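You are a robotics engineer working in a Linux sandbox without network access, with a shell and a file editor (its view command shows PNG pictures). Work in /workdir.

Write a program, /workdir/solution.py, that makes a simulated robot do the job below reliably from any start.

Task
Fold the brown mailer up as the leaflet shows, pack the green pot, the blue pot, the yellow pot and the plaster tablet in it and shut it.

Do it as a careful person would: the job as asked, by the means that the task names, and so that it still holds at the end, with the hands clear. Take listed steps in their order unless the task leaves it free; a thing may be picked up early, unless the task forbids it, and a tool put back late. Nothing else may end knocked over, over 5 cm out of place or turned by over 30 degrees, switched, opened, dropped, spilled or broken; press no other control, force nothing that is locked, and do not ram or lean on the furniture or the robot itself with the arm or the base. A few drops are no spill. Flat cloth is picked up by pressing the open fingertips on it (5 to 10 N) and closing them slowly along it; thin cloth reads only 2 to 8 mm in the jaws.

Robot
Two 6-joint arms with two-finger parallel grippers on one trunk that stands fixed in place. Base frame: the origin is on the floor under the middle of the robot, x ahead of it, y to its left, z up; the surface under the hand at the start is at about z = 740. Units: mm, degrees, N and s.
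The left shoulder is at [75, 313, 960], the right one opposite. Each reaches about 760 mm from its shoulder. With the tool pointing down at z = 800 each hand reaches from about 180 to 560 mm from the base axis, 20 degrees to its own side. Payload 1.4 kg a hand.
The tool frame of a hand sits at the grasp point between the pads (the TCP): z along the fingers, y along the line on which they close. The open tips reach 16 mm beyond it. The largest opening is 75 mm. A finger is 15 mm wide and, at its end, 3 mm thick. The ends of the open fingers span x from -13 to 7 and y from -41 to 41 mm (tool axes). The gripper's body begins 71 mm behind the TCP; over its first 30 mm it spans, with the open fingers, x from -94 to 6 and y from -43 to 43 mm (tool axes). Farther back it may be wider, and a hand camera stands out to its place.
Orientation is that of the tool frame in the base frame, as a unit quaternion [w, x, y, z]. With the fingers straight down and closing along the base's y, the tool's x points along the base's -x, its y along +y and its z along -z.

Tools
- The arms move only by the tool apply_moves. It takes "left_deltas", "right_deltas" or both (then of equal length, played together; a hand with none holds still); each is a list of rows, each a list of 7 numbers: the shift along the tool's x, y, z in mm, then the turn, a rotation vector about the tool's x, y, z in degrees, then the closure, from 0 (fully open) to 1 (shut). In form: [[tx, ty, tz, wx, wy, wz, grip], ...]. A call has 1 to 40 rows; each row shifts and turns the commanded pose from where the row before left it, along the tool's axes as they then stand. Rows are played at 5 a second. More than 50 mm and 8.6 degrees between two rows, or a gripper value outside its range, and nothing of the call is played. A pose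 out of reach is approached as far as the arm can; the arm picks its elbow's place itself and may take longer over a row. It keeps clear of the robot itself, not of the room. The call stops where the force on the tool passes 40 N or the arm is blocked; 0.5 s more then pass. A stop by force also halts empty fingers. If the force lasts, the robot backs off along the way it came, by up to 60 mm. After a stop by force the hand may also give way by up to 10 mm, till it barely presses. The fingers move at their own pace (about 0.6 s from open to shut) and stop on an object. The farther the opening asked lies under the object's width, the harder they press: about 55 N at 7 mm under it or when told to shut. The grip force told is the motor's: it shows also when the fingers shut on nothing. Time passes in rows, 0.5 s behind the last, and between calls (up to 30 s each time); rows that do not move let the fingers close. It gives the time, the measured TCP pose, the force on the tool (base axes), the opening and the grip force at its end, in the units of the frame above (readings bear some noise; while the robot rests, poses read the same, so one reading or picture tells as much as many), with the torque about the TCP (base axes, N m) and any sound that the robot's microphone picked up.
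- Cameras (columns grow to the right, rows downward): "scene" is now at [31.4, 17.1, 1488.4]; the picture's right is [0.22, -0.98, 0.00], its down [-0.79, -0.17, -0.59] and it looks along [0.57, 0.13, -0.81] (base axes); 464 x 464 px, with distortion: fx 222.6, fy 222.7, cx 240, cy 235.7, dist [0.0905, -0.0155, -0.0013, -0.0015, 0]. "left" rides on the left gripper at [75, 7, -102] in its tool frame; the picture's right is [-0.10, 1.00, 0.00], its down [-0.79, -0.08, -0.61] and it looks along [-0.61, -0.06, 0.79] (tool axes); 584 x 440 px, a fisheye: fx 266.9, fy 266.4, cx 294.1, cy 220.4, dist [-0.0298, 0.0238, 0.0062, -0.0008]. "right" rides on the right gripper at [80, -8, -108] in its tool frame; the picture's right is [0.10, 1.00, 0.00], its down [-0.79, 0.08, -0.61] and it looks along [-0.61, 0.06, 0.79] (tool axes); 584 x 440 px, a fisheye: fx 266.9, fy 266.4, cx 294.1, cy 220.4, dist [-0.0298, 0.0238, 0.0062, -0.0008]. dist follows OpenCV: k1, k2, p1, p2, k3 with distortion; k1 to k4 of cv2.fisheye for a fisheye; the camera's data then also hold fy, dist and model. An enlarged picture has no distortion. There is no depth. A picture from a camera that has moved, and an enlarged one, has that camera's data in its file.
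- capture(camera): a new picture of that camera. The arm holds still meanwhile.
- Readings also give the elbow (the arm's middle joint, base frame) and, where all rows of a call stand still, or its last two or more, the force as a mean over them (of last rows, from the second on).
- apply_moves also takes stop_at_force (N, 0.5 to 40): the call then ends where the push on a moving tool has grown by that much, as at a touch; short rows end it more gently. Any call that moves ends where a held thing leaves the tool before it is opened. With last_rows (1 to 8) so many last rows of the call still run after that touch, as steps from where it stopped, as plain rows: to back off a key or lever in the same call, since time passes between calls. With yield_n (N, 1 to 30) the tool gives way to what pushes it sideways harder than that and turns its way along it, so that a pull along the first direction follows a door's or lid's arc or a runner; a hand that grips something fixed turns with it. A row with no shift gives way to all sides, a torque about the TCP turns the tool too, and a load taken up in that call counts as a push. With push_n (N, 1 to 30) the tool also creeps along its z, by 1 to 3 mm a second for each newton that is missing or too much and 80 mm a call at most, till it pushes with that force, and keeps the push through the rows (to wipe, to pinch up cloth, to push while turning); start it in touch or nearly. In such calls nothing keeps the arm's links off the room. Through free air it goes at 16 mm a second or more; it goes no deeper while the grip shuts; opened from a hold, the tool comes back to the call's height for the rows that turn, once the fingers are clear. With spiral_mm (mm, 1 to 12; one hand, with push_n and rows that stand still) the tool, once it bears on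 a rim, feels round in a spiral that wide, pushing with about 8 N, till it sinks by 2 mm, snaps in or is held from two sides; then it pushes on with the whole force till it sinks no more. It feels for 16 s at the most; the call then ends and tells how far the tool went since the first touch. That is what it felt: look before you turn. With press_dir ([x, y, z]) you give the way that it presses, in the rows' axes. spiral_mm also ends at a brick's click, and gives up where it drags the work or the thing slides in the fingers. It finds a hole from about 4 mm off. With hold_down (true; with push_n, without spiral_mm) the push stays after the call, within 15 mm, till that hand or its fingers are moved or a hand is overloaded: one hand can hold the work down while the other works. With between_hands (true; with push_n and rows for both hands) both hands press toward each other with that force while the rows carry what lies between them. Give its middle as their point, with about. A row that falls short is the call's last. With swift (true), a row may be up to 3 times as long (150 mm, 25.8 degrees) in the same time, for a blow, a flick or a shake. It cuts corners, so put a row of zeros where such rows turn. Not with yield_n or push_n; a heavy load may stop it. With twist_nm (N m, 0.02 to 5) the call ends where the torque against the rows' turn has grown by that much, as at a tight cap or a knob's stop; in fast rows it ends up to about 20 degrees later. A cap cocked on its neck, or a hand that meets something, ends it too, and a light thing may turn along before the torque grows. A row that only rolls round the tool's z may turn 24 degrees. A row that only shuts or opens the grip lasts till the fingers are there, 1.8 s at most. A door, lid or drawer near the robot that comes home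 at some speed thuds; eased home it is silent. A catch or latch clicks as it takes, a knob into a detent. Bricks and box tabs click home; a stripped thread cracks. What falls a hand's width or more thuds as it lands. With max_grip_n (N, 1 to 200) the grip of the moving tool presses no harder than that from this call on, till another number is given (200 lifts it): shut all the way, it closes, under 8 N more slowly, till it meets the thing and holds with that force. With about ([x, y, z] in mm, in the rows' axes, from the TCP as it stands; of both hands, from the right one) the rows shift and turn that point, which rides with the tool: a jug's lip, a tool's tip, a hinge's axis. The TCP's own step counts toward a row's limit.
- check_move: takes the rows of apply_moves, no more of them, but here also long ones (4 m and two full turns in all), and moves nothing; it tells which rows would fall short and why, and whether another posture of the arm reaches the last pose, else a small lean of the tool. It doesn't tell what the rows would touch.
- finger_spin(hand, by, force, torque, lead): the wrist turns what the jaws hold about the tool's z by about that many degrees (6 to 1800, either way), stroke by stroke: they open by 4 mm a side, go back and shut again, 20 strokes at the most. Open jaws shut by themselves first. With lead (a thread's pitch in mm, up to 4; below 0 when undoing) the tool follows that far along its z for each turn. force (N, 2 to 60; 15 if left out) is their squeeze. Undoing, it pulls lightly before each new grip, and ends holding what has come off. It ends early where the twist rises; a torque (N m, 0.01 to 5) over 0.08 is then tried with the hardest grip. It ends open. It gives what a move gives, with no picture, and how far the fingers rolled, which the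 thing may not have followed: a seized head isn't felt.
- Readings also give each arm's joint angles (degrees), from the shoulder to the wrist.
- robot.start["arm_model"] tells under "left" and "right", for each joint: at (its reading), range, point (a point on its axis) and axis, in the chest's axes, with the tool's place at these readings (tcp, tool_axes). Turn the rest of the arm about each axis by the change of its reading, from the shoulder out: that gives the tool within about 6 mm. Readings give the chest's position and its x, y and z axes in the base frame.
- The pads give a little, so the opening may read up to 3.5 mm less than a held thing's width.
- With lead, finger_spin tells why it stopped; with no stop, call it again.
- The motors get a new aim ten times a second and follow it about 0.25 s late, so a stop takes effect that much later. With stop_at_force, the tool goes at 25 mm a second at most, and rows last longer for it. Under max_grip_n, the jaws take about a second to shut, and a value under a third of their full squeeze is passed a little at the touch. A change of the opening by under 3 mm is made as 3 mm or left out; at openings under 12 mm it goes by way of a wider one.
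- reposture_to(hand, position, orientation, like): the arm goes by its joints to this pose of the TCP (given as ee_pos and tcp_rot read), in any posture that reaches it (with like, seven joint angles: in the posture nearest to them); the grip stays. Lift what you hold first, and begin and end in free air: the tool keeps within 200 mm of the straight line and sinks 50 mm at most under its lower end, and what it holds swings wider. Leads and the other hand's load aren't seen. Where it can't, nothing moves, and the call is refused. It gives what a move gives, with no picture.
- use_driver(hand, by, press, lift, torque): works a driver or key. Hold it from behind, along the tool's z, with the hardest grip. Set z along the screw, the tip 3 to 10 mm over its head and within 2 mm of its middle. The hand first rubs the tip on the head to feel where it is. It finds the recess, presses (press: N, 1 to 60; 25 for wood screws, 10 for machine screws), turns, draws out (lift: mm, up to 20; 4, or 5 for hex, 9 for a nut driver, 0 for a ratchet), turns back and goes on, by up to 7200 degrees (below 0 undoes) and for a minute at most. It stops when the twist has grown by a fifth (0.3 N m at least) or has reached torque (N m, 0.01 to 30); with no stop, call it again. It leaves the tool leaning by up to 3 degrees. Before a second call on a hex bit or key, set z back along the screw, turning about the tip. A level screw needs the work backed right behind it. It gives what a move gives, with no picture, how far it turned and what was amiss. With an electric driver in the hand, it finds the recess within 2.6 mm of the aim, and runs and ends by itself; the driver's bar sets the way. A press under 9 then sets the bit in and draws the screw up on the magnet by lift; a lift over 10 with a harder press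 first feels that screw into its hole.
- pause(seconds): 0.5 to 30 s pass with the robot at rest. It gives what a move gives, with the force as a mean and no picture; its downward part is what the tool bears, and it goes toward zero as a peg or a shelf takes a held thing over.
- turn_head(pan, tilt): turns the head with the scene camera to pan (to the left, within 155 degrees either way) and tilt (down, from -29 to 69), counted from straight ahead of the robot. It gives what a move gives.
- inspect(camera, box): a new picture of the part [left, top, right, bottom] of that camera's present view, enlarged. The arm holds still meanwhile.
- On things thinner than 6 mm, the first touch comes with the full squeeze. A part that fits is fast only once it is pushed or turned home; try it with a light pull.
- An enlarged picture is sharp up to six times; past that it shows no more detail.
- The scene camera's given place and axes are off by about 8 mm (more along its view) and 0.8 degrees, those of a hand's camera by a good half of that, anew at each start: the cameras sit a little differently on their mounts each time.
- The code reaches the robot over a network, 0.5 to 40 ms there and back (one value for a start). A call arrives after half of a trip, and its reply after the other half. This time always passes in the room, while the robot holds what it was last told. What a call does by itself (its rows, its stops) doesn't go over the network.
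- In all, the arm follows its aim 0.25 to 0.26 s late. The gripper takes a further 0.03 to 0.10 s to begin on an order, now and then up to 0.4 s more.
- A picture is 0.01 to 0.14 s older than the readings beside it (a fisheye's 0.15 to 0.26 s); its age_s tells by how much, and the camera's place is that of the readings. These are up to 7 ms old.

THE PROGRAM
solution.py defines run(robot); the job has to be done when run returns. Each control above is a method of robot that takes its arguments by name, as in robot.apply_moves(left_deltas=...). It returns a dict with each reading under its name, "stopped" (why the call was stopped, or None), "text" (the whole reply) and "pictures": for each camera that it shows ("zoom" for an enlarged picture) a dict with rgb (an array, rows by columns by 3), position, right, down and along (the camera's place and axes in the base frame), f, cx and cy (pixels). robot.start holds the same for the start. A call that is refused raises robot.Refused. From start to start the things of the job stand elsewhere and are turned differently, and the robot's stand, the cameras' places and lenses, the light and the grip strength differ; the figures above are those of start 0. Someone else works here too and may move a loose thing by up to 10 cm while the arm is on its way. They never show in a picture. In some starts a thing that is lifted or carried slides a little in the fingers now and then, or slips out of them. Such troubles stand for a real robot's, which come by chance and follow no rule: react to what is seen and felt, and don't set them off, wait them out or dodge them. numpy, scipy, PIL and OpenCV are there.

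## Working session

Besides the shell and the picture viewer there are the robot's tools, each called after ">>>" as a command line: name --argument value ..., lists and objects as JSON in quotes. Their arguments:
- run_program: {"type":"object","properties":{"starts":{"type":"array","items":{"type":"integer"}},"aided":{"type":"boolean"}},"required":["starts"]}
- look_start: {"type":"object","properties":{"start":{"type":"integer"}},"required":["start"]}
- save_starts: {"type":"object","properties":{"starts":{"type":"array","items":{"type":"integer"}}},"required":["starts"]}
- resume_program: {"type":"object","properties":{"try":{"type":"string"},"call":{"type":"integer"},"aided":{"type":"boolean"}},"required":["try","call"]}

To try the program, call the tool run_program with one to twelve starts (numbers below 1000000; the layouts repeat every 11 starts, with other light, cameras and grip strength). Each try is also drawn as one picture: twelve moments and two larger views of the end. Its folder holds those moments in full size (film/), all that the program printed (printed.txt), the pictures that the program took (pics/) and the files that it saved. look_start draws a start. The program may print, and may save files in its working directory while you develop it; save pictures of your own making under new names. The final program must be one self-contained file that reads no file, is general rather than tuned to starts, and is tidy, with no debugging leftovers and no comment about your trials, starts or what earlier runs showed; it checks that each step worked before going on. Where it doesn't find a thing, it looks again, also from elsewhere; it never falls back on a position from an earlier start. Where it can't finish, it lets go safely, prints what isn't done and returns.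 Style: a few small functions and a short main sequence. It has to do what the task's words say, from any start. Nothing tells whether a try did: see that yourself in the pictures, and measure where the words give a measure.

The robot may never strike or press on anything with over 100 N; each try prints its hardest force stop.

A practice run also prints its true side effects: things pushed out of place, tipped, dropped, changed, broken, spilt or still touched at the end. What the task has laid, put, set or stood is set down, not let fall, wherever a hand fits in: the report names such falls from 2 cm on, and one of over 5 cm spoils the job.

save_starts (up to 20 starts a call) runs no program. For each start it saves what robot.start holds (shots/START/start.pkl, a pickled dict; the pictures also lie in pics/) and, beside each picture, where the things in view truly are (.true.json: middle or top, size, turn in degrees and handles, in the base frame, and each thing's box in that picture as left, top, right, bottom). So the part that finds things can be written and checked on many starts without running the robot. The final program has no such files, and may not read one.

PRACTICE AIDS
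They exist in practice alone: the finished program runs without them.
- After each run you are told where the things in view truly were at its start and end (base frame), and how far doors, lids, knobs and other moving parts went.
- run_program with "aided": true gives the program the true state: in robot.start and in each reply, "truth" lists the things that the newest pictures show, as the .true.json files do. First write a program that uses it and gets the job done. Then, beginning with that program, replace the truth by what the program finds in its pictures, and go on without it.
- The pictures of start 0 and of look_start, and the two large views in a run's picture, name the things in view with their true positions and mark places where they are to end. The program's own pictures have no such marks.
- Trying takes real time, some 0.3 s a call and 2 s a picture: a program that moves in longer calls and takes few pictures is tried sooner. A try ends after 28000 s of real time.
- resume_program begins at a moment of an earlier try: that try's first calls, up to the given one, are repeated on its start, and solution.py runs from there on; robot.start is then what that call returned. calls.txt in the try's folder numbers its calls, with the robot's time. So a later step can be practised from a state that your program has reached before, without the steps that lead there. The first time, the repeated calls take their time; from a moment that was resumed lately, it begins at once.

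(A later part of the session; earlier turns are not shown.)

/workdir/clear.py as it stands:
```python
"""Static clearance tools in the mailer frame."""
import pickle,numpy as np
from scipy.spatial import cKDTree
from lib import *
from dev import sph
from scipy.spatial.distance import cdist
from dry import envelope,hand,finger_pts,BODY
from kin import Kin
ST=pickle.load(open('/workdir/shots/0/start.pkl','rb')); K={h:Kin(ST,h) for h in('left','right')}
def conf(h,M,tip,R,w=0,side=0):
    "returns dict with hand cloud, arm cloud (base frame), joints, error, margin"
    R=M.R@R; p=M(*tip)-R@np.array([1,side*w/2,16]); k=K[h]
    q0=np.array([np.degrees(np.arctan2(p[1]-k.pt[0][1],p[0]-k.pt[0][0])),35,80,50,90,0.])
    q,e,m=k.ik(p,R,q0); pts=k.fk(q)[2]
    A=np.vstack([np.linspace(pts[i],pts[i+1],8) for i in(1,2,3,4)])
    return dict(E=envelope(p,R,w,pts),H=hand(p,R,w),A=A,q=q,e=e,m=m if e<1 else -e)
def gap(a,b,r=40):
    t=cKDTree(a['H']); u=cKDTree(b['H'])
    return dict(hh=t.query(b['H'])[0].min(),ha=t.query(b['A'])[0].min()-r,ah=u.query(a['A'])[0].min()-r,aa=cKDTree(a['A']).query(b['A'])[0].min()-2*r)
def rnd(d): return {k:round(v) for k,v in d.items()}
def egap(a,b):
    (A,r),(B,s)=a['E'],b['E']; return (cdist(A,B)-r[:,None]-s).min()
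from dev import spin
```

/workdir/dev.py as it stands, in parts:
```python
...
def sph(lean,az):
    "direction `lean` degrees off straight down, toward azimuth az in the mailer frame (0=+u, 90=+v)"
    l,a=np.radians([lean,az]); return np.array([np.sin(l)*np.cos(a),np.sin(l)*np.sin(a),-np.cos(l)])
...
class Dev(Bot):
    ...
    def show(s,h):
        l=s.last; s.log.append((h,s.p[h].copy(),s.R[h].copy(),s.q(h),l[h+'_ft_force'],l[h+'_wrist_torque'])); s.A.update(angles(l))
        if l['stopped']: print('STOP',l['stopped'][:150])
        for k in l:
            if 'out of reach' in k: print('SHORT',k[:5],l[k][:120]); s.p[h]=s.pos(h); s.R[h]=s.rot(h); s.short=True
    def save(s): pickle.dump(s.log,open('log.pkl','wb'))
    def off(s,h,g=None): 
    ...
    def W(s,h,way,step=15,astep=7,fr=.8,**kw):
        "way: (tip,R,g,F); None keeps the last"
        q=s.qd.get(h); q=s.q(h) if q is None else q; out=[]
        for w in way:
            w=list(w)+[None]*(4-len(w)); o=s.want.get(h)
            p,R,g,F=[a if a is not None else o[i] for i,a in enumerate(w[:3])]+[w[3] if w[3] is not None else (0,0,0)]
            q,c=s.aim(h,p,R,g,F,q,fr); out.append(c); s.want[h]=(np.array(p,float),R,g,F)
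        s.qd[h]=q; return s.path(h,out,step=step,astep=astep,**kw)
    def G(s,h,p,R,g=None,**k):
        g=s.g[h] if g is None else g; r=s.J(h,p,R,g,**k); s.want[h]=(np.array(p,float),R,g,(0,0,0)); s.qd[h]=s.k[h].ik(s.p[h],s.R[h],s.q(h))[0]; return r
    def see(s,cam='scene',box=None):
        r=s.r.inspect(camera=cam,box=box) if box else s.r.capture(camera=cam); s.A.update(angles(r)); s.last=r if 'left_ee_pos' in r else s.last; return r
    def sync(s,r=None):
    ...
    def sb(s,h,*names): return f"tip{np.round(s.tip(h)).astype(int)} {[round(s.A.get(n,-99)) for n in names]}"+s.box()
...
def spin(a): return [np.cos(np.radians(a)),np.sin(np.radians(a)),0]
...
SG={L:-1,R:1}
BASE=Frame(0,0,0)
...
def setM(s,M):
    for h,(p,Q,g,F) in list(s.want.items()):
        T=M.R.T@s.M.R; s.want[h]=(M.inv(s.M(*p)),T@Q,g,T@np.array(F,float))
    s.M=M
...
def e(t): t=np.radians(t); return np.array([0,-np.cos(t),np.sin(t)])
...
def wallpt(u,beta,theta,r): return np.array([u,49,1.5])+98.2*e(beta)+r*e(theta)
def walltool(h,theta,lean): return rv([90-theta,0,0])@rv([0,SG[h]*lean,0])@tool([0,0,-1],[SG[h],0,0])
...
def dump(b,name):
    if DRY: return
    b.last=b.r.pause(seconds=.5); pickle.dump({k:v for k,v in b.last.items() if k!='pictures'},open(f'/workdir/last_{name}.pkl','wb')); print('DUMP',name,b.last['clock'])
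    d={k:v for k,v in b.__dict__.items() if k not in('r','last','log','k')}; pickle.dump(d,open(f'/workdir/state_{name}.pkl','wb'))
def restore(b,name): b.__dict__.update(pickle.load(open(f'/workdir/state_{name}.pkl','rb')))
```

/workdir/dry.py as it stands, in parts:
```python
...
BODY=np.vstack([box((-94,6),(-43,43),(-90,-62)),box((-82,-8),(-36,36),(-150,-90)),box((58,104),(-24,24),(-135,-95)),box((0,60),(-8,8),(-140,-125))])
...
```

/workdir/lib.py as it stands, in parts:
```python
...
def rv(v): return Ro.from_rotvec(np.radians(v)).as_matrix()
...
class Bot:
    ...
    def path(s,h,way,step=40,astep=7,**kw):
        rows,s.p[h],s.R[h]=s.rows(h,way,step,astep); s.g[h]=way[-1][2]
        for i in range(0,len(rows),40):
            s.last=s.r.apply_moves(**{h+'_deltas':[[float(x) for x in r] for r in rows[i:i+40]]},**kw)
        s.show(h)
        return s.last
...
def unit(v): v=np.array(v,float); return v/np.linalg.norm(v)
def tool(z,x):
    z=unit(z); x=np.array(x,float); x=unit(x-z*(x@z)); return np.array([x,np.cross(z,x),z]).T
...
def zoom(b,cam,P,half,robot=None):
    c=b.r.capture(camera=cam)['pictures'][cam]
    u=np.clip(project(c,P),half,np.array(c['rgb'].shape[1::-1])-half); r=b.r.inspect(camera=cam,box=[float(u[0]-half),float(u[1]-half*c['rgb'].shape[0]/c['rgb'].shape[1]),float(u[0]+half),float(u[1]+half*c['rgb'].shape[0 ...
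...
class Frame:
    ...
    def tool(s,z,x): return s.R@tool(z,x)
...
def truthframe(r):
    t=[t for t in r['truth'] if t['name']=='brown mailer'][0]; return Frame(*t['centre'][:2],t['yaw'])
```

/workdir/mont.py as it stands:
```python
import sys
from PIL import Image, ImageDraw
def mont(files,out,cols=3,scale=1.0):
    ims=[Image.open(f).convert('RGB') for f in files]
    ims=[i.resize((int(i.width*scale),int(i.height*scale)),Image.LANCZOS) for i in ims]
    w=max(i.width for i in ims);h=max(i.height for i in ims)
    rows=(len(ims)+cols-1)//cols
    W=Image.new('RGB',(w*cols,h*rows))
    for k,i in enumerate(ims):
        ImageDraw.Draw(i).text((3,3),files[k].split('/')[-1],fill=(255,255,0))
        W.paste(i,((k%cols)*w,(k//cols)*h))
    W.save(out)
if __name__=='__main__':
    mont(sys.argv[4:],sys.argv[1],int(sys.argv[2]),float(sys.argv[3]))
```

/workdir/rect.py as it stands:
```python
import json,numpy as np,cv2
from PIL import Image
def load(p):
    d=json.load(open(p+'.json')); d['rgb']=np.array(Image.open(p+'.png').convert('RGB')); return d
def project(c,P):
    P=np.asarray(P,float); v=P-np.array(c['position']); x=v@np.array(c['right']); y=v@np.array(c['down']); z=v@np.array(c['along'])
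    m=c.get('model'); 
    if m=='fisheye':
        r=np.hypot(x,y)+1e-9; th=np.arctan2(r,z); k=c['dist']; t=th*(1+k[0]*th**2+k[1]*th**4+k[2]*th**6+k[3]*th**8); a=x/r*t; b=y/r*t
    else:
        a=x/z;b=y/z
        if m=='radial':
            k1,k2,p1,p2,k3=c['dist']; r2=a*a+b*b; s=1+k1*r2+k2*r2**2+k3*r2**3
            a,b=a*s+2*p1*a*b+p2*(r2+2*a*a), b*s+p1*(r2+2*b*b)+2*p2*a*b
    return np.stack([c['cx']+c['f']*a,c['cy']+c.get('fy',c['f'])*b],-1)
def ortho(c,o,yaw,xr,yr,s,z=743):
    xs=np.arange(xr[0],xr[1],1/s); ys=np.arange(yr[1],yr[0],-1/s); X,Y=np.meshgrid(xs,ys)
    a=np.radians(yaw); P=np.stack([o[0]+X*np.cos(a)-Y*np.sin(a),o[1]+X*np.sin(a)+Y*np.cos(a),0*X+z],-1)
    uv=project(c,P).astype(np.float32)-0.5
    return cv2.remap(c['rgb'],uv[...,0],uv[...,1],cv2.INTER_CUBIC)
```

>>> resume_program --try "023_start0" --call 46 --aided true

```text
start 0: the program ran to its end; ended at 116 s after 21 calls; force stops 0; side effects: post box front is still touched; picture: runs/025_start0/film.png
truly, at the start (base frame, mm): brown mailer middle [416.0, 61.0, 741.0], turned -94.0 degrees; green pot middle [593.0, 257.0, 754.0], turned 108.0 degrees; brown mailer inside top [420.0, 60.0, 743.0], turned -94.0 degrees; blue pot middle [528.0, 335.0, 754.0], turned 101.0 degrees; yellow pot middle [586.0, -125.0, 754.0], turned 15.0 degrees; plaster tablet middle [559.0, -211.0, 750.0], turned -95.0 degrees; tall blue weir middle [500.0, -400.0, 784.0], turned -90.0 degrees; middle yellow weir middle [500.0, -440.0, 779.0], turned -90.0 degrees; trap lid middle [388.0, -595.0, 753.0], turned -90.0 degrees; low green weir middle [500.0, -360.0, 774.0], turned -90.0 degrees; trap tank middle [570.0, -609.0, 792.0], turned -90.0 degrees; brown mailer left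 inner wall middle [428.0, 246.0, 741.0], turned to 0.0 degrees (shut 90.0, open 0.0); brown mailer right inner wall middle [404.0, -125.0, 741.0], turned to 0.0 degrees (shut 90.0, open 0.0); brown mailer left wall top middle [426.0, 218.0, 741.0], turned to 0.0 degrees (shut 90.0, open 0.0); plate middle [680.0, 690.0, 831.0], turned 90.0 degrees; brown mailer left front ear middle [351.0, 186.0, 741.0], turned to -0.0 degrees (shut 90.0, open 0.0)
truly, at the end (base frame, mm): brown mailer middle [438.0, 26.0, 793.0], turned -92.0 degrees; brown mailer inside top [442.0, 26.0, 791.0], turned -92.0 degrees; yellow pot middle [329.0, -299.0, 754.0], turned -4.0 degrees; plaster tablet middle [331.0, -367.0, 750.0], turned -116.0 degrees; brown mailer front wall middle [384.0, 28.0, 844.0], turned to 3.4 degrees (shut 90.0, open 0.0); brown mailer left front ear middle [389.0, 149.0, 841.0], turned to -0.0 degrees (shut 90.0, open 0.0); brown mailer right inner wall middle [433.0, -160.0, 795.0], turned to 0.1 degrees (shut 90.0, open 0.0); brown mailer right wall top middle [434.0, -132.0, 795.0], turned to 0.2 degrees (shut 90.0, open 0.0); brown mailer left outer wall middle [442.0, 155.0, 791.0], turned to 0.2 degrees (shut 90.0, open 0.0); brown mailer right outer wall middle [434.0, -103.0, 794.0], turned to 0.5 degrees (shut 90.0, open 0.0); brown mailer left wall top middle [443.0, 184.0, 791.0], turned to -0.0 degrees (shut 90.0, open 0.0); brown mailer right front ear middle [382.0, -93.0, 844.0], turned to 0.0 degrees (shut 90.0, open 0.0); brown mailer back wall middle [500.0, 24.0, 756.0], turned to 33.6 degrees (shut 90.0, open 0.0); brown mailer left inner wall middle [444.0, 212.0, 791.0], turned to -0.0 degrees (shut 90.0, open 0.0); brown mailer right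 back ear middle [495.0, -97.0, 757.0], turned to 0.3 degrees (shut 90.0, open 0.0); brown mailer left back ear middle [502.0, 145.0, 755.0], turned to 0.1 degrees (shut 90.0, open 0.0)
truly, parts that move: brown mailer left inner wall turns from 90 (shut) to 0 (open) degrees: 0 at the start, 0 to 0 on the way, -0 at the end; brown mailer right inner wall turns from 90 (shut) to 0 (open) degrees: 0 at the start, 0 to 0.1 on the way, 0.1 at the end; brown mailer left wall top turns from 90 (shut) to 0 (open) degrees: 0 at the start, 0 to 0 on the way, -0 at the end; brown mailer left front ear turns from 90 (shut) to 0 (open) degrees: -0 at the start, -0 to -0 on the way, -0 at the end; brown mailer right back ear turns from 90 (shut) to 0 (open) degrees: 0.1 at the start, 0.1 to 0.3 on the way, 0.3 at the end; brown mailer right outer wall turns from 90 (shut) to 0 (open) degrees: -0 at the start, -0 to 0.9 on the way, 0.5 at the end; brown mailer right wall top turns from 90 (shut) to 0 (open) degrees: 0.2 at the start, 0.2 to 0.2 on the way, 0.2 at the end; brown mailer left outer wall turns from 90 (shut) to 0 (open) degrees: 0.1 at the start, 0.1 to 0.3 on the way, 0.2 at the end
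SHORT left  row 5 (row 5: the arm would meet the other arm; short by 8.0 mm and 2.0 degrees)
z0 1.6884863268943486 dv -8.22425564800352  box[0 0 2] yaw-92.0 tilt0
SHORT left  row 1 (row 1: the arm would meet the other arm; short by 6.0 mm and 2.0 degrees)
tip[ -41 -106    2] [0, 0, 0] box[0 0 2] yaw-92.0 tilt0
tip[-40 -96   6] [0, 3, 0] box[0 0 4] yaw-93.0 tilt3
tip[-37 -84  22] [4, 11, 0] box[ 0  2 11] yaw-93.0 tilt11
tip[-38 -73  56] [5, 23, 1] box[ 0  5 21] yaw-93.0 tilt24
tip[-38 -26  83] [4, 45, 1] box[-1 15 37] yaw-93.0 tilt45
pinch tip[-37 -20  87] [-1, 49, 1] box[-1 18 39] yaw-93.0 tilt50 2.2
DUMP pinched 116.0
```

```bash
cd /workdir
tail -3 runs/025_start0/calls.txt; cat > t1.py <<'E'
from clear import *
from dev import *
for az in(15,30,45,60):
  for x,y in((380,0),(440,0),(440,60),(500,0),(440,-60)):
    M=Frame(x,y,az-90); o=[]
    for t in(60,90,120,140,155):
        c=conf(L,M,wallpt(-40,t,t,20),walltool(L,t,30)); o.append(round(c['m']))
    print(az,x,y,o,c['q'])
E
python3 t1.py
```

```text
65 114.9 s capture
66 114.9 s capture
67 116.0 s pause
15 380 0 [42, 55, -18, -104, -109] [ 11.5  90.1  13.   88.   33.6 -56.1]
15 440 0 [52, 47, -43, -102, -152] [  9.6  93.3   5.7  88.   35.5 -61.6]
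15 440 60 [42, 46, -74, -116, -163] [  4.4  93.9   2.4  88.   39.1 -67.6]
15 500 0 [64, 34, -80, -141, -181] [  7.9  94.8   2.   88.   35.8 -56.2]
15 440 -60 [64, 45, -50, -109, -148] [ 15.   91.5  10.9  88.   31.3 -51.4]
30 380 0 [48, 63, 31, -37, -108] [  6.2  84.1  28.2  80.   29.4 -55.7]
30 440 0 [57, 56, 10, -68, -95] [  5.5  91.8  11.7  88.   28.7 -49.4]
30 440 60 [46, 56, 6, -66, -125] [ -0.3  92.9   8.1  88.   33.1 -61.6]
30 500 0 [68, 47, -41, -97, -135] [  4.5  95.1   4.1  88.   29.6 -50. ]
30 440 -60 [66, 54, -3, -54, -98] [ 11.   87.   22.   79.6  26.1 -44.3]
45 380 0 [55, 60, 49, 32, 5] [  1.   76.9  46.7  83.1  24.2 -42.1]
45 440 0 [59, 63, 42, 15, -43] [  0.9  83.9  30.4  79.2  24.1 -38. ]
45 440 60 [53, 64, 36, -9, -100] [ -5.4  86.1  24.6  81.5  27.4 -51.6]
45 500 0 [62, 56, 26, -36, -72] [  0.8  87.5  22.   79.3  24.  -36.3]
45 440 -60 [57, 60, 47, 26, -20] [  7.3  97.7   2.   88.   22.1 -25.1]
60 380 0 [49, 57, 54, 33, 19] [ -3.3  51.9  97.7  32.3  21.5 -15.2]
60 440 0 [51, 65, 53, 33, 19] [ -2.8  62.1  75.9  42.9  21.5 -14.1]
60 440 60 [53, 62, 50, 32, 20] [-10.2  69.3  61.6  67.9  22.8 -33.4]
60 500 0 [54, 60, 53, 33, 19] [ -2.5  78.4  41.7  59.9  21.5 -13.2]
60 440 -60 [46, 61, 57, 35, 21] [ 4.6 58.3 84.9 19.3 22.6  5.7]
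```

```bash
cd /workdir; cat >> steps.py <<'E'
def held(h,x,y,az,beta,theta,F=(0,0,0),U=-40,r=20,lean=30,dz=0):
    Q=rv([0,0,az-90]); return np.array([x,y,dz])+Q@wallpt(U,beta,theta,r),Q@walltool(h,theta,lean),1,Q@np.array(F,float)
def pitch(b):
    b.setM(BASE); S=lambda:print(b.sb(L,'front','back','lid'))
    b.W(L,[held(L,406-6*t,27-27*t,-2+60*t,50+10*t,50+15*t,dz=8) for t in np.linspace(0,1,7)]); S()
    for t,y,F in((80,0,(0,1,-2)),(95,0,(0,2,-6)),(110,0,(0,1,-6)),(125,0,(0,0,-4)),(140,0,(0,0,-3)),(150,0,(0,0,-3))):
        b.W(L,[held(L,400,0,58,t-7,t-7,F),held(L,400,0,58,t,t,F)]); S()
        if t in(95,150): b.see(L); b.see()
    b.W(L,[held(L,400,0,58,t,t) for t in(135,120,105,90)]); S()
    b.W(L,[held(L,400+10*t,-10*t,58-58*t,90-70*t,90) for t in np.linspace(0,1,8)]); S()
    b.W(L,[held(L,410,-10,0,t,90) for t in(10,3)]+[held(L,410,-10,0,0,90,(0,0,-8))],step=8); S()
E
cat > solution.py <<'E'
import sys,os; sys.path.insert(0,'/workdir')
from steps import *
def run(robot):
    b=Dev(robot); restore(b,'pinched')
    pitch(b); b.see(L); b.see(); dump(b,'walls')
E
python3 dry.py pinched
```

```text
cmd calls 16 time 20

phys calls 16 time 19
```

>>> resume_program --try "025_start0" --call 67 --aided true

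```text
start 0: the program ran to its end; ended at 138 s after 17 calls; force stops 0; side effects: post box front is still touched; picture: runs/026_start0/film.png
truly, at the start (base frame, mm): brown mailer middle [416.0, 61.0, 741.0], turned -94.0 degrees; green pot middle [593.0, 257.0, 754.0], turned 108.0 degrees; brown mailer inside top [420.0, 60.0, 743.0], turned -94.0 degrees; blue pot middle [528.0, 335.0, 754.0], turned 101.0 degrees; yellow pot middle [586.0, -125.0, 754.0], turned 15.0 degrees; plaster tablet middle [559.0, -211.0, 750.0], turned -95.0 degrees; tall blue weir middle [500.0, -400.0, 784.0], turned -90.0 degrees; middle yellow weir middle [500.0, -440.0, 779.0], turned -90.0 degrees; trap lid middle [388.0, -595.0, 753.0], turned -90.0 degrees; low green weir middle [500.0, -360.0, 774.0], turned -90.0 degrees; trap tank middle [570.0, -609.0, 792.0], turned -90.0 degrees; brown mailer left inner wall middle [428.0, 246.0, 741.0], turned to 0.0 degrees (shut 90.0, open 0.0); brown mailer right inner wall middle [404.0, -125.0, 741.0], turned to 0.0 degrees (shut 90.0, open 0.0); brown mailer left wall top middle [426.0, 218.0, 741.0], turned to 0.0 degrees (shut 90.0, open 0.0); plate middle [680.0, 690.0, 831.0], turned 90.0 degrees; brown mailer left front ear middle [351.0, 186.0, 741.0], turned to -0.0 degrees (shut 90.0, open 0.0)
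truly, at the end (base frame, mm): brown mailer middle [430.0, -15.0, 743.0], turned -90.0 degrees; brown mailer inside top [434.0, -16.0, 745.0], turned -90.0 degrees; yellow pot middle [329.0, -299.0, 754.0], turned -4.0 degrees; plaster tablet middle [331.0, -367.0, 750.0], turned -116.0 degrees; brown mailer front wall middle [379.0, -16.0, 769.0], turned to 85.6 degrees (shut 90.0, open 0.0); brown mailer left front ear middle [380.0, 105.0, 769.0], turned to -0.0 degrees (shut 90.0, open 0.0); brown mailer left outer wall middle [430.0, 113.0, 746.0], turned to 0.8 degrees (shut 90.0, open 0.0); brown mailer right lid wing middle [522.0, -128.0, 830.0], turned to 0.4 degrees (shut 90.0, open 0.0); brown mailer back wall middle [490.0, -16.0, 766.0], turned to 63.7 degrees (shut 90.0, open 0.0); brown mailer left wall top middle [431.0, 142.0, 747.0], turned to -0.0 degrees (shut 90.0, open 0.0); brown mailer right back ear middle [489.0, -137.0, 763.0], turned to -0.0 degrees (shut 90.0, open 0.0); brown mailer right inner wall middle [429.0, -201.0, 742.0], turned to 0.1 degrees (shut 90.0, open 0.0); brown mailer left back ear middle [490.0, 105.0, 767.0], turned to 1.1 degrees (shut 90.0, open 0.0); brown mailer right wall top middle [429.0, -173.0, 742.0], turned to 0.2 degrees (shut 90.0, open 0.0); brown mailer right outer wall middle [429.0, -144.0, 742.0], turned to 1.2 degrees (shut 90.0, open 0.0); brown mailer right front ear middle [379.0, -137.0, 765.0], turned to 0.0 degrees (shut 90.0, open 0.0)
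truly, parts that move: brown mailer left inner wall turns from 90 (shut) to 0 (open) degrees: 0 at the start, 0 to 0 on the way, -0 at the end; brown mailer right inner wall turns from 90 (shut) to 0 (open) degrees: 0 at the start, 0 to 0.1 on the way, 0.1 at the end; brown mailer left wall top turns from 90 (shut) to 0 (open) degrees: 0 at the start, 0 to 0 on the way, -0 at the end; brown mailer left front ear turns from 90 (shut) to 0 (open) degrees: -0 at the start, -0 to -0 on the way, -0 at the end; brown mailer right back ear turns from 90 (shut) to 0 (open) degrees: 0.1 at the start, -0 to 0.3 on the way, -0 at the end; brown mailer right outer wall turns from 90 (shut) to 0 (open) degrees: -0 at the start, -0 to 1.2 on the way, 1.2 at the end; brown mailer right wall top turns from 90 (shut) to 0 (open) degrees: 0.2 at the start, 0.2 to 0.2 on the way, 0.2 at the end; brown mailer left outer wall turns from 90 (shut) to 0 (open) degrees: 0.1 at the start, -1.4 to 1 on the way, 0.8 at the end
tip[374  14 115] [10, 41, 1] box[430  27  66] yaw-33.0 tilt52
tip[389  52 111] [13, 54, 1] box[436  55  55] yaw-32.0 tilt63
tip[403  81 108] [18, 73, 1] box[443  74  49] yaw-32.0 tilt73
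tip[417 101 110] [23, 85, 1] box[450  83  50] yaw-31.0 tilt85
tip[433 120 107] [27, 99, 0] box[459  90  50] yaw-31.0 tilt99
tip[450 137  81] [8, 132, 1] box[462  82  38] yaw-31.0 tilt132
tip[456 146  71] [10, 137, 4] box[465  86  36] yaw-32.0 tilt142
tip[399  63 114] [8, 79, 1] box[436  53  52] yaw-32.0 tilt80
tip[395  16  70] [49, 64, 1] box[439 -19  29] yaw-89.0 tilt34
tip[378  20  16] [86, 64, 1] box[430 -15   3] yaw-90.0 tilt1
DUMP walls 137.9
```

```bash
cd /workdir
cat > solution.py <<'E'
import sys,os; sys.path.insert(0,'/workdir')
from steps import *
def run(robot):
    b=Dev(robot); restore(b,'pinched')
    b.setM(BASE); S=lambda m='':print(m,b.sb(L,'front','back','lid'))
    b.W(L,[held(L,406-6*t,27-27*t,-2+60*t,50+10*t,50+15*t,dz=8) for t in np.linspace(0,1,7)])
    b.W(L,[held(L,400,0,58,t,t,(0,1,-3)) for t in range(70,121,10)])
    for top,F,dwell in((145,3,0),(145,3,4),(145,3,15),(155,6,0),(158,12,0),(158,12,10)):
        b.W(L,[held(L,400,0,58,t,t,(0,0,-2)) for t in(125,135)]+[held(L,400,0,58,top,top,(0,0,-F))]); S((top,F,dwell))
        if dwell: b.last=robot.pause(seconds=dwell); b.show(L); S('  after')
        b.W(L,[held(L,400,0,58,t,t) for t in(135,120,105,90,75)]+[held(L,400,0,58,t,75) for t in(60,45,30)]); S('  rest')
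        b.W(L,[held(L,400,0,58,t,75) for t in(45,60)]+[held(L,400,0,58,t,t) for t in(75,90,105,120)])
E
python3 dry.py pinched
```

```text
cmd calls 23 time 72

phys calls 23 time 67
```

>>> resume_program --try "025_start0" --call 67 --aided true

```text
start 0: the program ran to its end; ended at 219 s after 23 calls; force stops 0; side effects: post box front is still touched; picture: runs/027_start0/film.png
truly, at the start (base frame, mm): brown mailer middle [416.0, 61.0, 741.0], turned -94.0 degrees; green pot middle [593.0, 257.0, 754.0], turned 108.0 degrees; brown mailer inside top [420.0, 60.0, 743.0], turned -94.0 degrees; blue pot middle [528.0, 335.0, 754.0], turned 101.0 degrees; yellow pot middle [586.0, -125.0, 754.0], turned 15.0 degrees; plaster tablet middle [559.0, -211.0, 750.0], turned -95.0 degrees; tall blue weir middle [500.0, -400.0, 784.0], turned -90.0 degrees; middle yellow weir middle [500.0, -440.0, 779.0], turned -90.0 degrees; trap lid middle [388.0, -595.0, 753.0], turned -90.0 degrees; low green weir middle [500.0, -360.0, 774.0], turned -90.0 degrees; trap tank middle [570.0, -609.0, 792.0], turned -90.0 degrees; brown mailer left inner wall middle [428.0, 246.0, 741.0], turned to 0.0 degrees (shut 90.0, open 0.0); brown mailer right inner wall middle [404.0, -125.0, 741.0], turned to 0.0 degrees (shut 90.0, open 0.0); brown mailer left wall top middle [426.0, 218.0, 741.0], turned to 0.0 degrees (shut 90.0, open 0.0); plate middle [680.0, 690.0, 831.0], turned 90.0 degrees; brown mailer left front ear middle [351.0, 186.0, 741.0], turned to -0.0 degrees (shut 90.0, open 0.0)
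truly, at the end (base frame, mm): brown mailer middle [457.0, 72.0, 789.0], turned -33.0 degrees; green pot middle [400.0, 377.0, 754.0], turned 125.0 degrees; brown mailer inside top [457.0, 73.0, 785.0], turned -33.0 degrees; blue pot middle [330.0, 376.0, 754.0], turned 113.0 degrees; yellow pot middle [329.0, -299.0, 754.0], turned -4.0 degrees; plaster tablet middle [331.0, -367.0, 750.0], turned -116.0 degrees; brown mailer front wall middle [471.0, 95.0, 858.0], turned to 13.0 degrees (shut 90.0, open 0.0); brown mailer left front ear middle [370.0, 160.0, 857.0], turned to 0.0 degrees (shut 90.0, open 0.0); brown mailer left outer wall middle [350.0, 144.0, 789.0], turned to 1.1 degrees (shut 90.0, open 0.0); brown mailer back wall middle [464.0, 82.0, 742.0], turned to 105.7 degrees (shut 90.0, open 0.0); brown mailer lid middle [503.0, 143.0, 750.0], turned to 11.1 degrees (shut 90.0, open 0.0); brown mailer left wall top middle [326.0, 160.0, 789.0], turned to -0.0 degrees (shut 90.0, open 0.0); brown mailer left lid wing middle [411.0, 203.0, 751.0], turned to 1.3 degrees (shut 90.0, open 0.0); brown mailer left back ear middle [362.0, 147.0, 742.0], turned to 0.0 degrees (shut 90.0, open 0.0); brown mailer left inner wall middle [303.0, 176.0, 788.0], turned to -0.0 degrees (shut 90.0, open 0.0); brown mailer tuck flap middle [541.0, 199.0, 763.0], turned to 1.1 degrees (shut 90.0, open 0.0)
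truly, parts that move: brown mailer left inner wall turns from 90 (shut) to 0 (open) degrees: 0 at the start, 0 to 0 on the way, -0 at the end; brown mailer right inner wall turns from 90 (shut) to 0 (open) degrees: 0 at the start, 0 to 0.1 on the way, 0.1 at the end; brown mailer left wall top turns from 90 (shut) to 0 (open) degrees: 0 at the start, 0 to 0 on the way, -0 at the end; brown mailer left front ear turns from 90 (shut) to 0 (open) degrees: -0 at the start, -0 to -0 on the way, 0 at the end; brown mailer front wall turns from 90 (shut) to 0 (open) degrees: 3.4 at the start, -10.4 to 34.2 on the way, 13 at the end; brown mailer right wall top turns from 90 (shut) to 0 (open) degrees: 0.2 at the start, 0.2 to 0.2 on the way, 0.2 at the end; brown mailer left outer wall turns from 90 (shut) to 0 (open) degrees: 0.2 at the start, -2.1 to 1.7 on the way, 1.1 at the end; brown mailer right outer wall turns from 90 (shut) to 0 (open) degrees: 0.5 at the start, -0.2 to 1.2 on the way, 1.1 at the end
(145, 3, 0) tip[456 145  73] [3, 137, 5] box[465  85  37] yaw-32.0 tilt142
  rest tip[355 -12  78] [30, 62, 1] box[411   7  34] yaw-32.0 tilt40
(145, 3, 4) tip[453 141  75] [8, 136, 2] box[462  83  36] yaw-32.0 tilt137
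  after tip[454 142  75] [8, 136, 2] box[462  83  36] yaw-32.0 tilt138
  rest tip[357 -14  77] [33, 70, 1] box[414   6  33] yaw-32.0 tilt39
(145, 3, 15) tip[455 142  76] [9, 136, 1] box[463  83  36] yaw-32.0 tilt137
  after tip[455 142  76] [9, 136, 1] box[463  83  36] yaw-32.0 tilt137
  rest tip[357 -15  76] [34, 71, 1] box[413   5  32] yaw-32.0 tilt38
(155, 6, 0) tip[461 151  63] [9, 139, 9] box[465  85  36] yaw-33.0 tilt148
  rest tip[359 -14  76] [34, 72, 0] box[416   7  32] yaw-31.0 tilt38
(158, 12, 0) tip[467 159  53] [1, 140, 19] box[469  90  35] yaw-33.0 tilt160
  rest tip[360 -16  79] [32, 73, 5] box[416   5  33] yaw-31.0 tilt39
(158, 12, 10) tip[470 162  49] [-6, 141, 24] box[471  92  35] yaw-33.0 tilt165
  after tip[471 163  46] [-10, 142, 26] box[471  92  35] yaw-33.0 tilt168
  rest tip[361 -18  79] [32, 75, 11] box[417   2  33] yaw-31.0 tilt39
```

```bash
cd /workdir
cat > model.py <<'E'
import numpy as np
from lib import rv
# name: (parent, hinge point, outward direction, outline in the flat blank)
def mirror(P): return [(-u,v) for u,v in P]
def sym(P): return P+mirror(P)[::-1]
PANELS={'base':(None,(0,0),(0,0),sym([(103,-49.2),(103,49)])),
 'front':('base',(0,-49.2),(0,-1),sym([(0,-89),(8,-92),(11,-100),(99.7,-100),(99.7,-49.2)])),
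 'back':('base',(0,49),(0,1),sym([(99.7,49),(99.7,100.3)])),
 'lid':('back',(0,100.3),(0,1),sym([(91.7,100.3),(91.7,194.4)])),
 'tuck':('lid',(0,194.4),(0,1),sym([(87,194.4),(87,219),(84,229),(77,236),(67,239)]))}
for s,n in((1,'R'),(-1,'L')):
    m=(lambda P:P) if s>0 else mirror
    PANELS.update({n+'front ear':('front',(s*99.7,0),(s,0),m([(99.7,-51),(144,-51),(144,-82),(120,-98),(99.7,-98)])),
     n+'back ear':('back',(s*99.7,0),(s,0),m([(99.7,51),(144,51),(144,82),(120,98),(99.7,98)])),
     n+'outer':('base',(s*103.3,0),(s,0),m([(103.3,-50),(154.5,-50),(154.5,50),(103.3,50)])),
     n+' top':(n+'outer',(s*154.5,0),(s,0),m([(154.5,-46),(161.2,-46),(161.2,46),(154.5,46)])),
     n+'inner':(n+' top',(s*161.2,0),(s,0),m([(161.2,-46),(210,-43.5),(210,-10),(212.5,-10),(212.5,10),(210,10),(210,43.5),(161.2,46)])),
     n+'lid wing':('lid',(s*91.7,0),(s,0),m([(91.7,102),(107,107),(121,118),(130,131),(133,142),(133,172),(91.7,188)]))})
def frames(A):
    T={}
    for n,(par,p,d,_) in PANELS.items():
        if par is None: T[n]=(np.eye(3),np.array([0,0,1.5])); continue
        Q=rv(np.cross([*d,0],[0,0,1])*A.get(n,0)); p=np.array([*p,0.]); Rp,tp=T[par]; T[n]=(Rp@Q,tp+Rp@(p-Q@p))
    return T
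def outline(A):
    return {n:np.c_[PANELS[n][3],np.zeros(len(PANELS[n][3]))]@Q.T+t for n,(Q,t) in frames(A).items()}
import cv2
def _fill(P,st=4):
    P=np.array(P,np.float32); g=np.stack(np.meshgrid(np.arange(P[:,0].min(),P[:,0].max()+.1,st),np.arange(P[:,1].min(),P[:,1].max()+.1,st)),-1).reshape(-1,2)
    g=[x for x in g if cv2.pointPolygonTest(P,(float(x[0]),float(x[1])),False)>=0]+[a+(b-a)*t for a,b in zip(P,np.roll(P,1,0)) for t in np.linspace(0,1,int(np.linalg.norm(b-a)/st)+2)]
    return np.c_[np.array(g),np.zeros(len(g))]
FILL={n:_fill(v[3]) for n,v in PANELS.items()}
def clouds(A): return {n:FILL[n]@Q.T+t for n,(Q,t) in frames(A).items()}
def at(A,n,u,v,w=0): Q,t=frames(A)[n]; return Q@[u,v,w]+t
E
cat > t1.py <<'E'
from rect import *; from model import *; import glob
c=load('runs/025_start0/pics/'+sorted(x.split('/')[-1][:-4] for x in glob.glob('runs/025_start0/pics/*left.png'))[1]); print(glob.glob('runs/025_start0/pics/*.png'))
print(sorted(glob.glob('runs/00[1-6]*/pics/*zoom.png'))[:12])
E
python3 t1.py
```

```text
['runs/025_start0/pics/069_left.png', 'runs/025_start0/pics/085_left.png', 'runs/025_start0/pics/086_scene.png', 'runs/025_start0/pics/082_left.png']
['runs/002_start0/pics/001_zoom.png', 'runs/002_start0/pics/002_zoom.png', 'runs/002_start0/pics/003_zoom.png', 'runs/002_start0/pics/004_zoom.png', 'runs/002_start0/pics/005_zoom.png', 'runs/002_start0/pics/006_zoom.png', 'runs/002_start0/pics/007_zoom.png', 'runs/002_start0/pics/008_zoom.png', 'runs/002_start0/pics/009_zoom.png', 'runs/003_start0/pics/001_zoom.png', 'runs/003_start0/pics/002_zoom.png', 'runs/003_start0/pics/003_zoom.png']
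```

```bash
cd /workdir; python3 mont.py m.png 2 1 runs/025_start0/pics/069_left.png runs/025_start0/pics/082_left.png $(ls runs/026_start0/pics/*left.png | tail -1) $(ls runs/026_start0/pics/*scene.png | tail -1); ls runs/026_start0/pics/*.png
```

```text
runs/026_start0/pics/094_left.png
runs/026_start0/pics/095_scene.png
runs/026_start0/pics/100_left.png
runs/026_start0/pics/101_scene.png
runs/026_start0/pics/106_left.png
runs/026_start0/pics/107_scene.png
```

View /workdir/m.png

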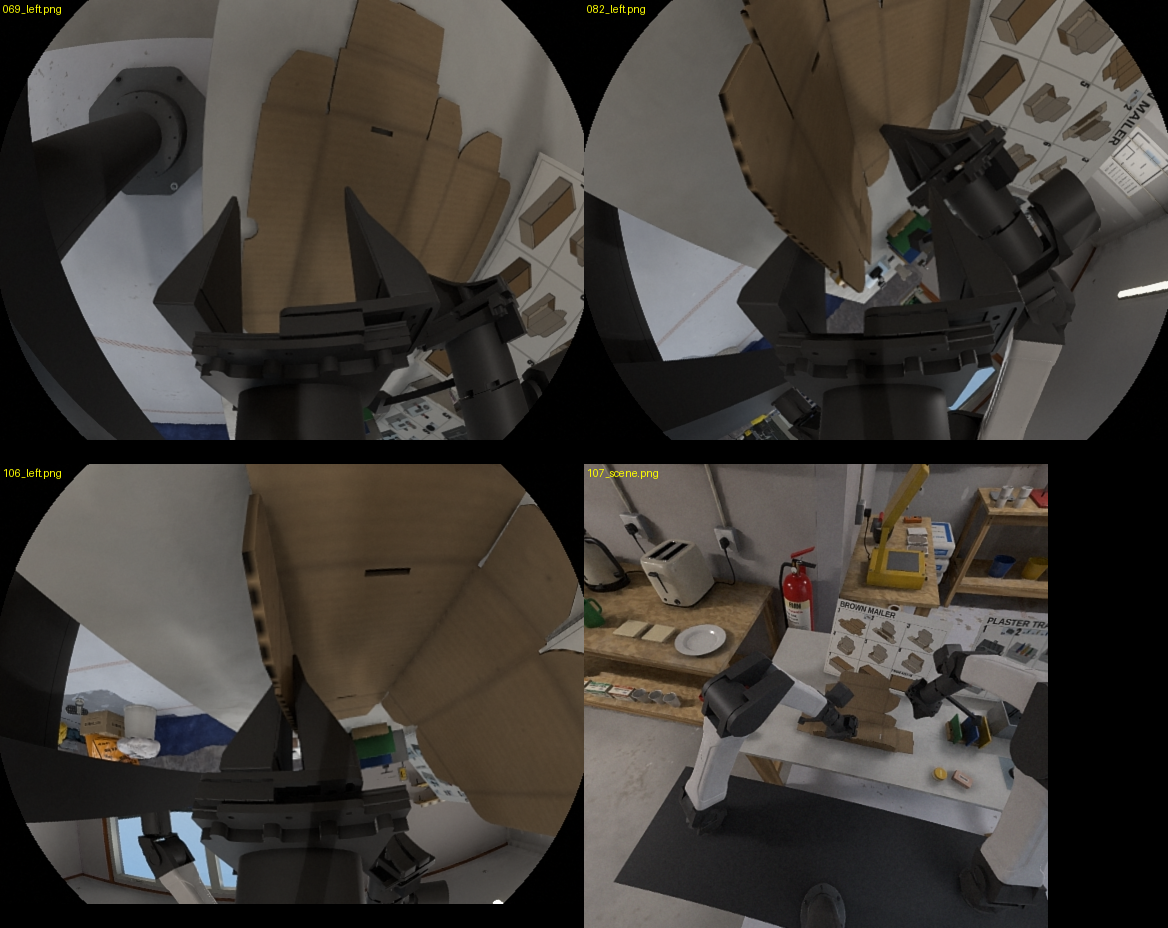

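```bash
cd /workdir; cat >> clear.py <<'E'
import model
def dense(w):
    P=[]
    zs=np.array([16,8,0,-10,-20,-30,-40,-48,-58,-70]); x0=[-4,-9,-15,-24,-36,-50,-70,-92,-94,-94]; t0=[2,4,6,9,13,18,23,25,25,25]
    for z in np.r_[16:-20:-4,-20:-71:-8]:
        a,t=np.interp(-z,-zs,x0),np.interp(-z,-zs,t0)
        for x in np.linspace(a,6,int((6-a)/5)+2):
            for s in(-1,1):
                for y in(w/2,w/2+t): P.append([x,s*y,z])
    return np.vstack([P,BODY])
_D={}
def handm(tip,Q,w=0,side=0):
    if w not in _D: _D[w]=dense(w)
    return (_D[w]-[1,side*w/2,16])@Q.T+tip
def boxgap(H,A,skip=()):
    t=cKDTree(H); return min((t.query(C)[0].min()-1.5,n) for n,C in model.clouds(A).items() if n not in skip)
E
cat > t1.py <<'E'
from clear import *
from dev import *
from model import at
M=Frame(425,-15,-90); hold=conf(L,M,wallpt(-40,0,90,20),walltool(L,90,30))
for ear,sv in(('Rfront ear',-1),('Rback ear',1)):
  out=[]
  for lean in(25,35,45):
    for az in(150,180,210):
      for sp in(-150,-120,-90,-60,-30,0,30,60):
        Q=tool(sph(lean,az),spin(sp)); g=[];m=[];e=[]
        for a in(-15,45,90,137):
            A={'front':88,'back':70,ear:a}; tip=at(A,ear,99.7+31,sv*(49+24),-5); H=handm(tip,Q); g.append(boxgap(H,A,(ear,)))
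            if a in(-15,137): c=conf(R,M,tip,Q); m.append(c['m']); e.append(egap(c,hold))
            Qe,te=model.frames(A)[ear]; l=(H-te)@Qe; ins=(l[:,0]>100)&(l[:,0]<144)&(abs(l[:,1])>51)&(abs(l[:,1])<98-np.clip(l[:,0]-120,0,99)*.66)
        out.append((min(min(g)[0],min(m)-10,min(e),H[:,2].min()),lean,az,sp,min(g),round(min(m)),round(min(e)),round(l[ins,2].max()+1.5),tip))
  for o in sorted(out,key=lambda o:-o[0])[:12]: print(ear,o[1:4],round(o[4][0]),o[4][1],o[5:])
E
time python3 t1.py
```

```text
Rfront ear (25, 210, -150) 19 front (41, 18, 1, array([ 80.4, -25.2,  26.2]))
Rfront ear (35, 210, -150) 15 Rback ear (36, 40, 1, array([ 80.4, -25.2,  26.2]))
Rfront ear (25, 150, -90) 13 front (47, 40, 2, array([ 80.4, -25.2,  26.2]))
Rfront ear (45, 210, 0) 12 Rlid wing (29, 22, -1, array([ 80.4, -25.2,  26.2]))
Rfront ear (35, 180, -30) 12 front (54, 12, -2, array([ 80.4, -25.2,  26.2]))
Rfront ear (45, 180, 0) 12 front (44, 36, 0, array([ 80.4, -25.2,  26.2]))
Rfront ear (25, 180, -150) 12 front (45, 25, 2, array([ 80.4, -25.2,  26.2]))
Rfront ear (35, 180, 0) 12 front (48, 17, 2, array([ 80.4, -25.2,  26.2]))
Rfront ear (45, 180, -30) 12 front (44, 36, -1, array([ 80.4, -25.2,  26.2]))
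Rfront ear (35, 180, -150) 11 front (50, 50, 1, array([ 80.4, -25.2,  26.2]))
Rfront ear (35, 150, -90) 9 front (39, 53, 2, array([ 80.4, -25.2,  26.2]))
Rfront ear (25, 150, -60) 8 front (47, 11, 3, array([ 80.4, -25.2,  26.2]))
Rback ear (45, 150, -150) 16 Rlid wing (46, 46, -2, array([80.4, 33.9, 32.5]))
Rback ear (35, 150, -150) 12 Rlid wing (45, 30, -2, array([80.4, 33.9, 32.5]))
Rback ear (45, 150, 0) 12 Rlid wing (41, 22, -1, array([80.4, 33.9, 32.5]))
Rback ear (35, 150, 0) 5 Rlid wing (44, 6, -1, array([80.4, 33.9, 32.5]))
Rback ear (45, 150, -30) 3 Rlid wing (54, 22, -1, array([80.4, 33.9, 32.5]))
Rback ear (45, 150, 30) 18 Rfront ear (13, 15, -2, array([80.4, 33.9, 32.5]))
Rback ear (45, 180, -150) 2 Rlid wing (43, 77, -1, array([80.4, 33.9, 32.5]))
Rback ear (25, 150, -150) 1 Rlid wing (43, 12, -1, array([80.4, 33.9, 32.5]))
Rback ear (45, 150, -120) 1 Rlid wing (52, 59, -1, array([80.4, 33.9, 32.5]))
Rback ear (45, 180, 0) 1 Rlid wing (39, 38, -1, array([80.4, 33.9, 32.5]))
Rback ear (35, 150, -120) 0 Rlid wing (60, 43, -1, array([80.4, 33.9, 32.5]))
Rback ear (35, 180, -150) 0 Rlid wing (46, 53, -2, array([80.4, 33.9, 32.5]))
real	0m8.749s
user	0m8.343s
sys	0m0.555s
```

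```bash
cd /workdir; python3 - <<'E'
s=open('steps.py').read()
a=s.index('def pitch(')
s=s[:a]+'''def pitch(b):
    b.setM(BASE); S=lambda m='':print(m,b.sb(L,'front','back','lid'))
    b.W(L,[held(L,406-6*t,27-27*t,-2+60*t,50+10*t,50+15*t,dz=8) for t in np.linspace(0,1,7)])
    b.W(L,[held(L,400,0,58,t,t,(0,1,-3)) for t in range(70,141,10)]+[held(L,400,0,58,156,156,(0,0,-10))]); b.last=b.r.pause(seconds=5); b.show(L); S('top')
    b.W(L,[held(L,400,0,58,t,t) for t in(135,120,105,90)]+[held(L,400,0,58-58*t,90-70*t,90) for t in np.linspace(0,1,8)]+[held(L,400,0,0,8,90,dz=5)])
    b.W(L,[held(L,400,0,0,0,85,(0,0,-8))],step=8); S('down')
from model import at
def grip(b,h):
    "remember where the holder has the front wall"
    b.hold=(h,b.tip(h)[0],b.tip(h)[2]-1.5,b.tip(h)[1]-wallpt(0,0,85,b.tip(h)[2]-1.5)[1]); print('hold',b.hold)
def hold(b,beta,theta,N=10):
    h,U,r,dv=b.hold; return (wallpt(U,beta,theta,r)+[0,dv,0],walltool(h,theta,30),1,np.array([0,0,-N]))
def mir(h,Q):
    "tool of the right hand -> the mirrored one for the left hand"
    return Q if h==R else np.diag([-1,1,1])@Q@np.diag([1,-1,1])
def ears(b,h,order=('front','back')):
    s=SG[h]; n='R' if s>0 else 'L'; b.side[h]=0
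    for w in order:
        sv=-1 if w=='front' else 1; ear=n+w+' ear'; Q=mir(h,tool(sph(42,190 if w=='front' else 150),spin(0)))
        tip=lambda a,r=30,off=5:at({'front':b.A['front'],'back':b.A['back'],ear:a},ear,s*(99.7+r),sv*(49+22),-off)
        b.G(h,tip(-25,38)+[s*50,0,50],Q,1); b.see(h); b.W(h,[(tip(-25,34),)],step=20)
        b.W(h,[(tip(a),) for a in range(-10,136,15)]+[(tip(140,30,0),None,None,3*unit(tip(150)-tip(140)))],step=10); b.see(h); print(ear,b.sb(h,ear,'front','back'))
        b.last=b.r.pause(seconds=3); b.show(h); print(ear,b.sb(h,ear,'front','back'))
        b.W(h,[(tip(a,36,8),) for a in(115,90,60)]+[(tip(50,50,10)+[s*30,0,40],)],step=20); b.see(h); print(ear,'rest',b.sb(h,ear,'front','back'))
def roll(b,h):
    s=SG[h]; n='R' if s>0 else 'L'; o=b.hold[0]; V=-20; names=(n+'outer',n+' top',n+'inner',n+'front ear',n+'back ear','front','back')
    RT=lambda lean:mir(h,rv([0,lean,0])@rv([15,0,0])@tool([0,0,-1],[0,-1,0]))
    b.side[h]=np.sign(RT(45)[2,1]); pt=lambda u,z,lean,w,F=(0,0,0):((s*u,V,z),RT(lean),1-w/75,np.array(F)*[s,1,1])
    S=lambda m='':print(m,b.sb(h,*names),b.last[h+'_grip_width'])
    b.G(h,*pt(240,50,45,0)[:3]); b.W(o,[hold(b,10,80,0),hold(b,22,85,0),hold(b,36,90,0)]); b.see(h); S('pitched')
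    b.W(h,[pt(225,14,45,0),pt(196,12,45,0),pt(190,30,45,0)],step=10); S('under')
    b.W(o,[hold(b,22,80,0),hold(b,10,72,0),hold(b,0,72,10)]); b.see(h); S('laid')
    b.W(h,[pt(178,48,45,0),pt(170,58,45,15),pt(160,68,45,35),pt(150,74,45,58)],step=10); S('opened')
    b.W(h,[pt(130,82,45,58),pt(110,84,45,58),pt(92,80,45,58)],step=10); b.see(h); S('up')
    b.W(o,[hold(b,0,82),hold(b,0,90)]); S('front up')
    for p in((78,75,45,58),(65,69,45,58),(62,53,31,52),(67,35,18,41),(80,23,9,26),(95,18,0,11),(98,18,0,0)):
        b.W(h,[pt(*p)],step=8); b.see(h); S(p); print([ (k,v) for k,v in b.last.items() if 'sound' in k or 'hear' in k])
    b.see()
'''
open('steps.py','w').write(s)
s=open('dev.py').read()
s=s.replace("        if l['stopped']: print","        for k in l:\n            if 'sound' in k or 'hear' in k or 'microphone' in k: print('SOUND',k,l[k])\n        if l['stopped']: print")
s=s.replace("s.last=r if 'left_ee_pos' in r else s.last; return r","s.last=r if 'left_ee_pos' in r else dict(s.last,truth=r.get('truth',[])); return r")
open('dev.py','w').write(s)
s=open('steps.py').read().replace("; print([ (k,v) for k,v in b.last.items() if 'sound' in k or 'hear' in k])","")
open('steps.py','w').write(s)
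E
cat > solution.py <<'E'
import sys,os; sys.path.insert(0,'/workdir')
from steps import *
import dev
def run(robot):
    b=Dev(robot); restore(b,'pinched')
    pitch(b); b.see(R); b.setM(Frame(415,0,-90) if dev.DRY else truthframe(b.last)); print(b.M.o); grip(b,L)
    if dev.DRY: b.A.update(front=88,back=72); b.hold=(L,-40,20,0)
    b.W(L,[hold(b,0,88)]); dump(b,'walls')
    ears(b,R); dump(b,'earsR'); roll(b,R); dump(b,'rolled')
E
python3 dry.py pinched
```

```text
cmd calls 48 time 59

phys calls 48 time 56
```

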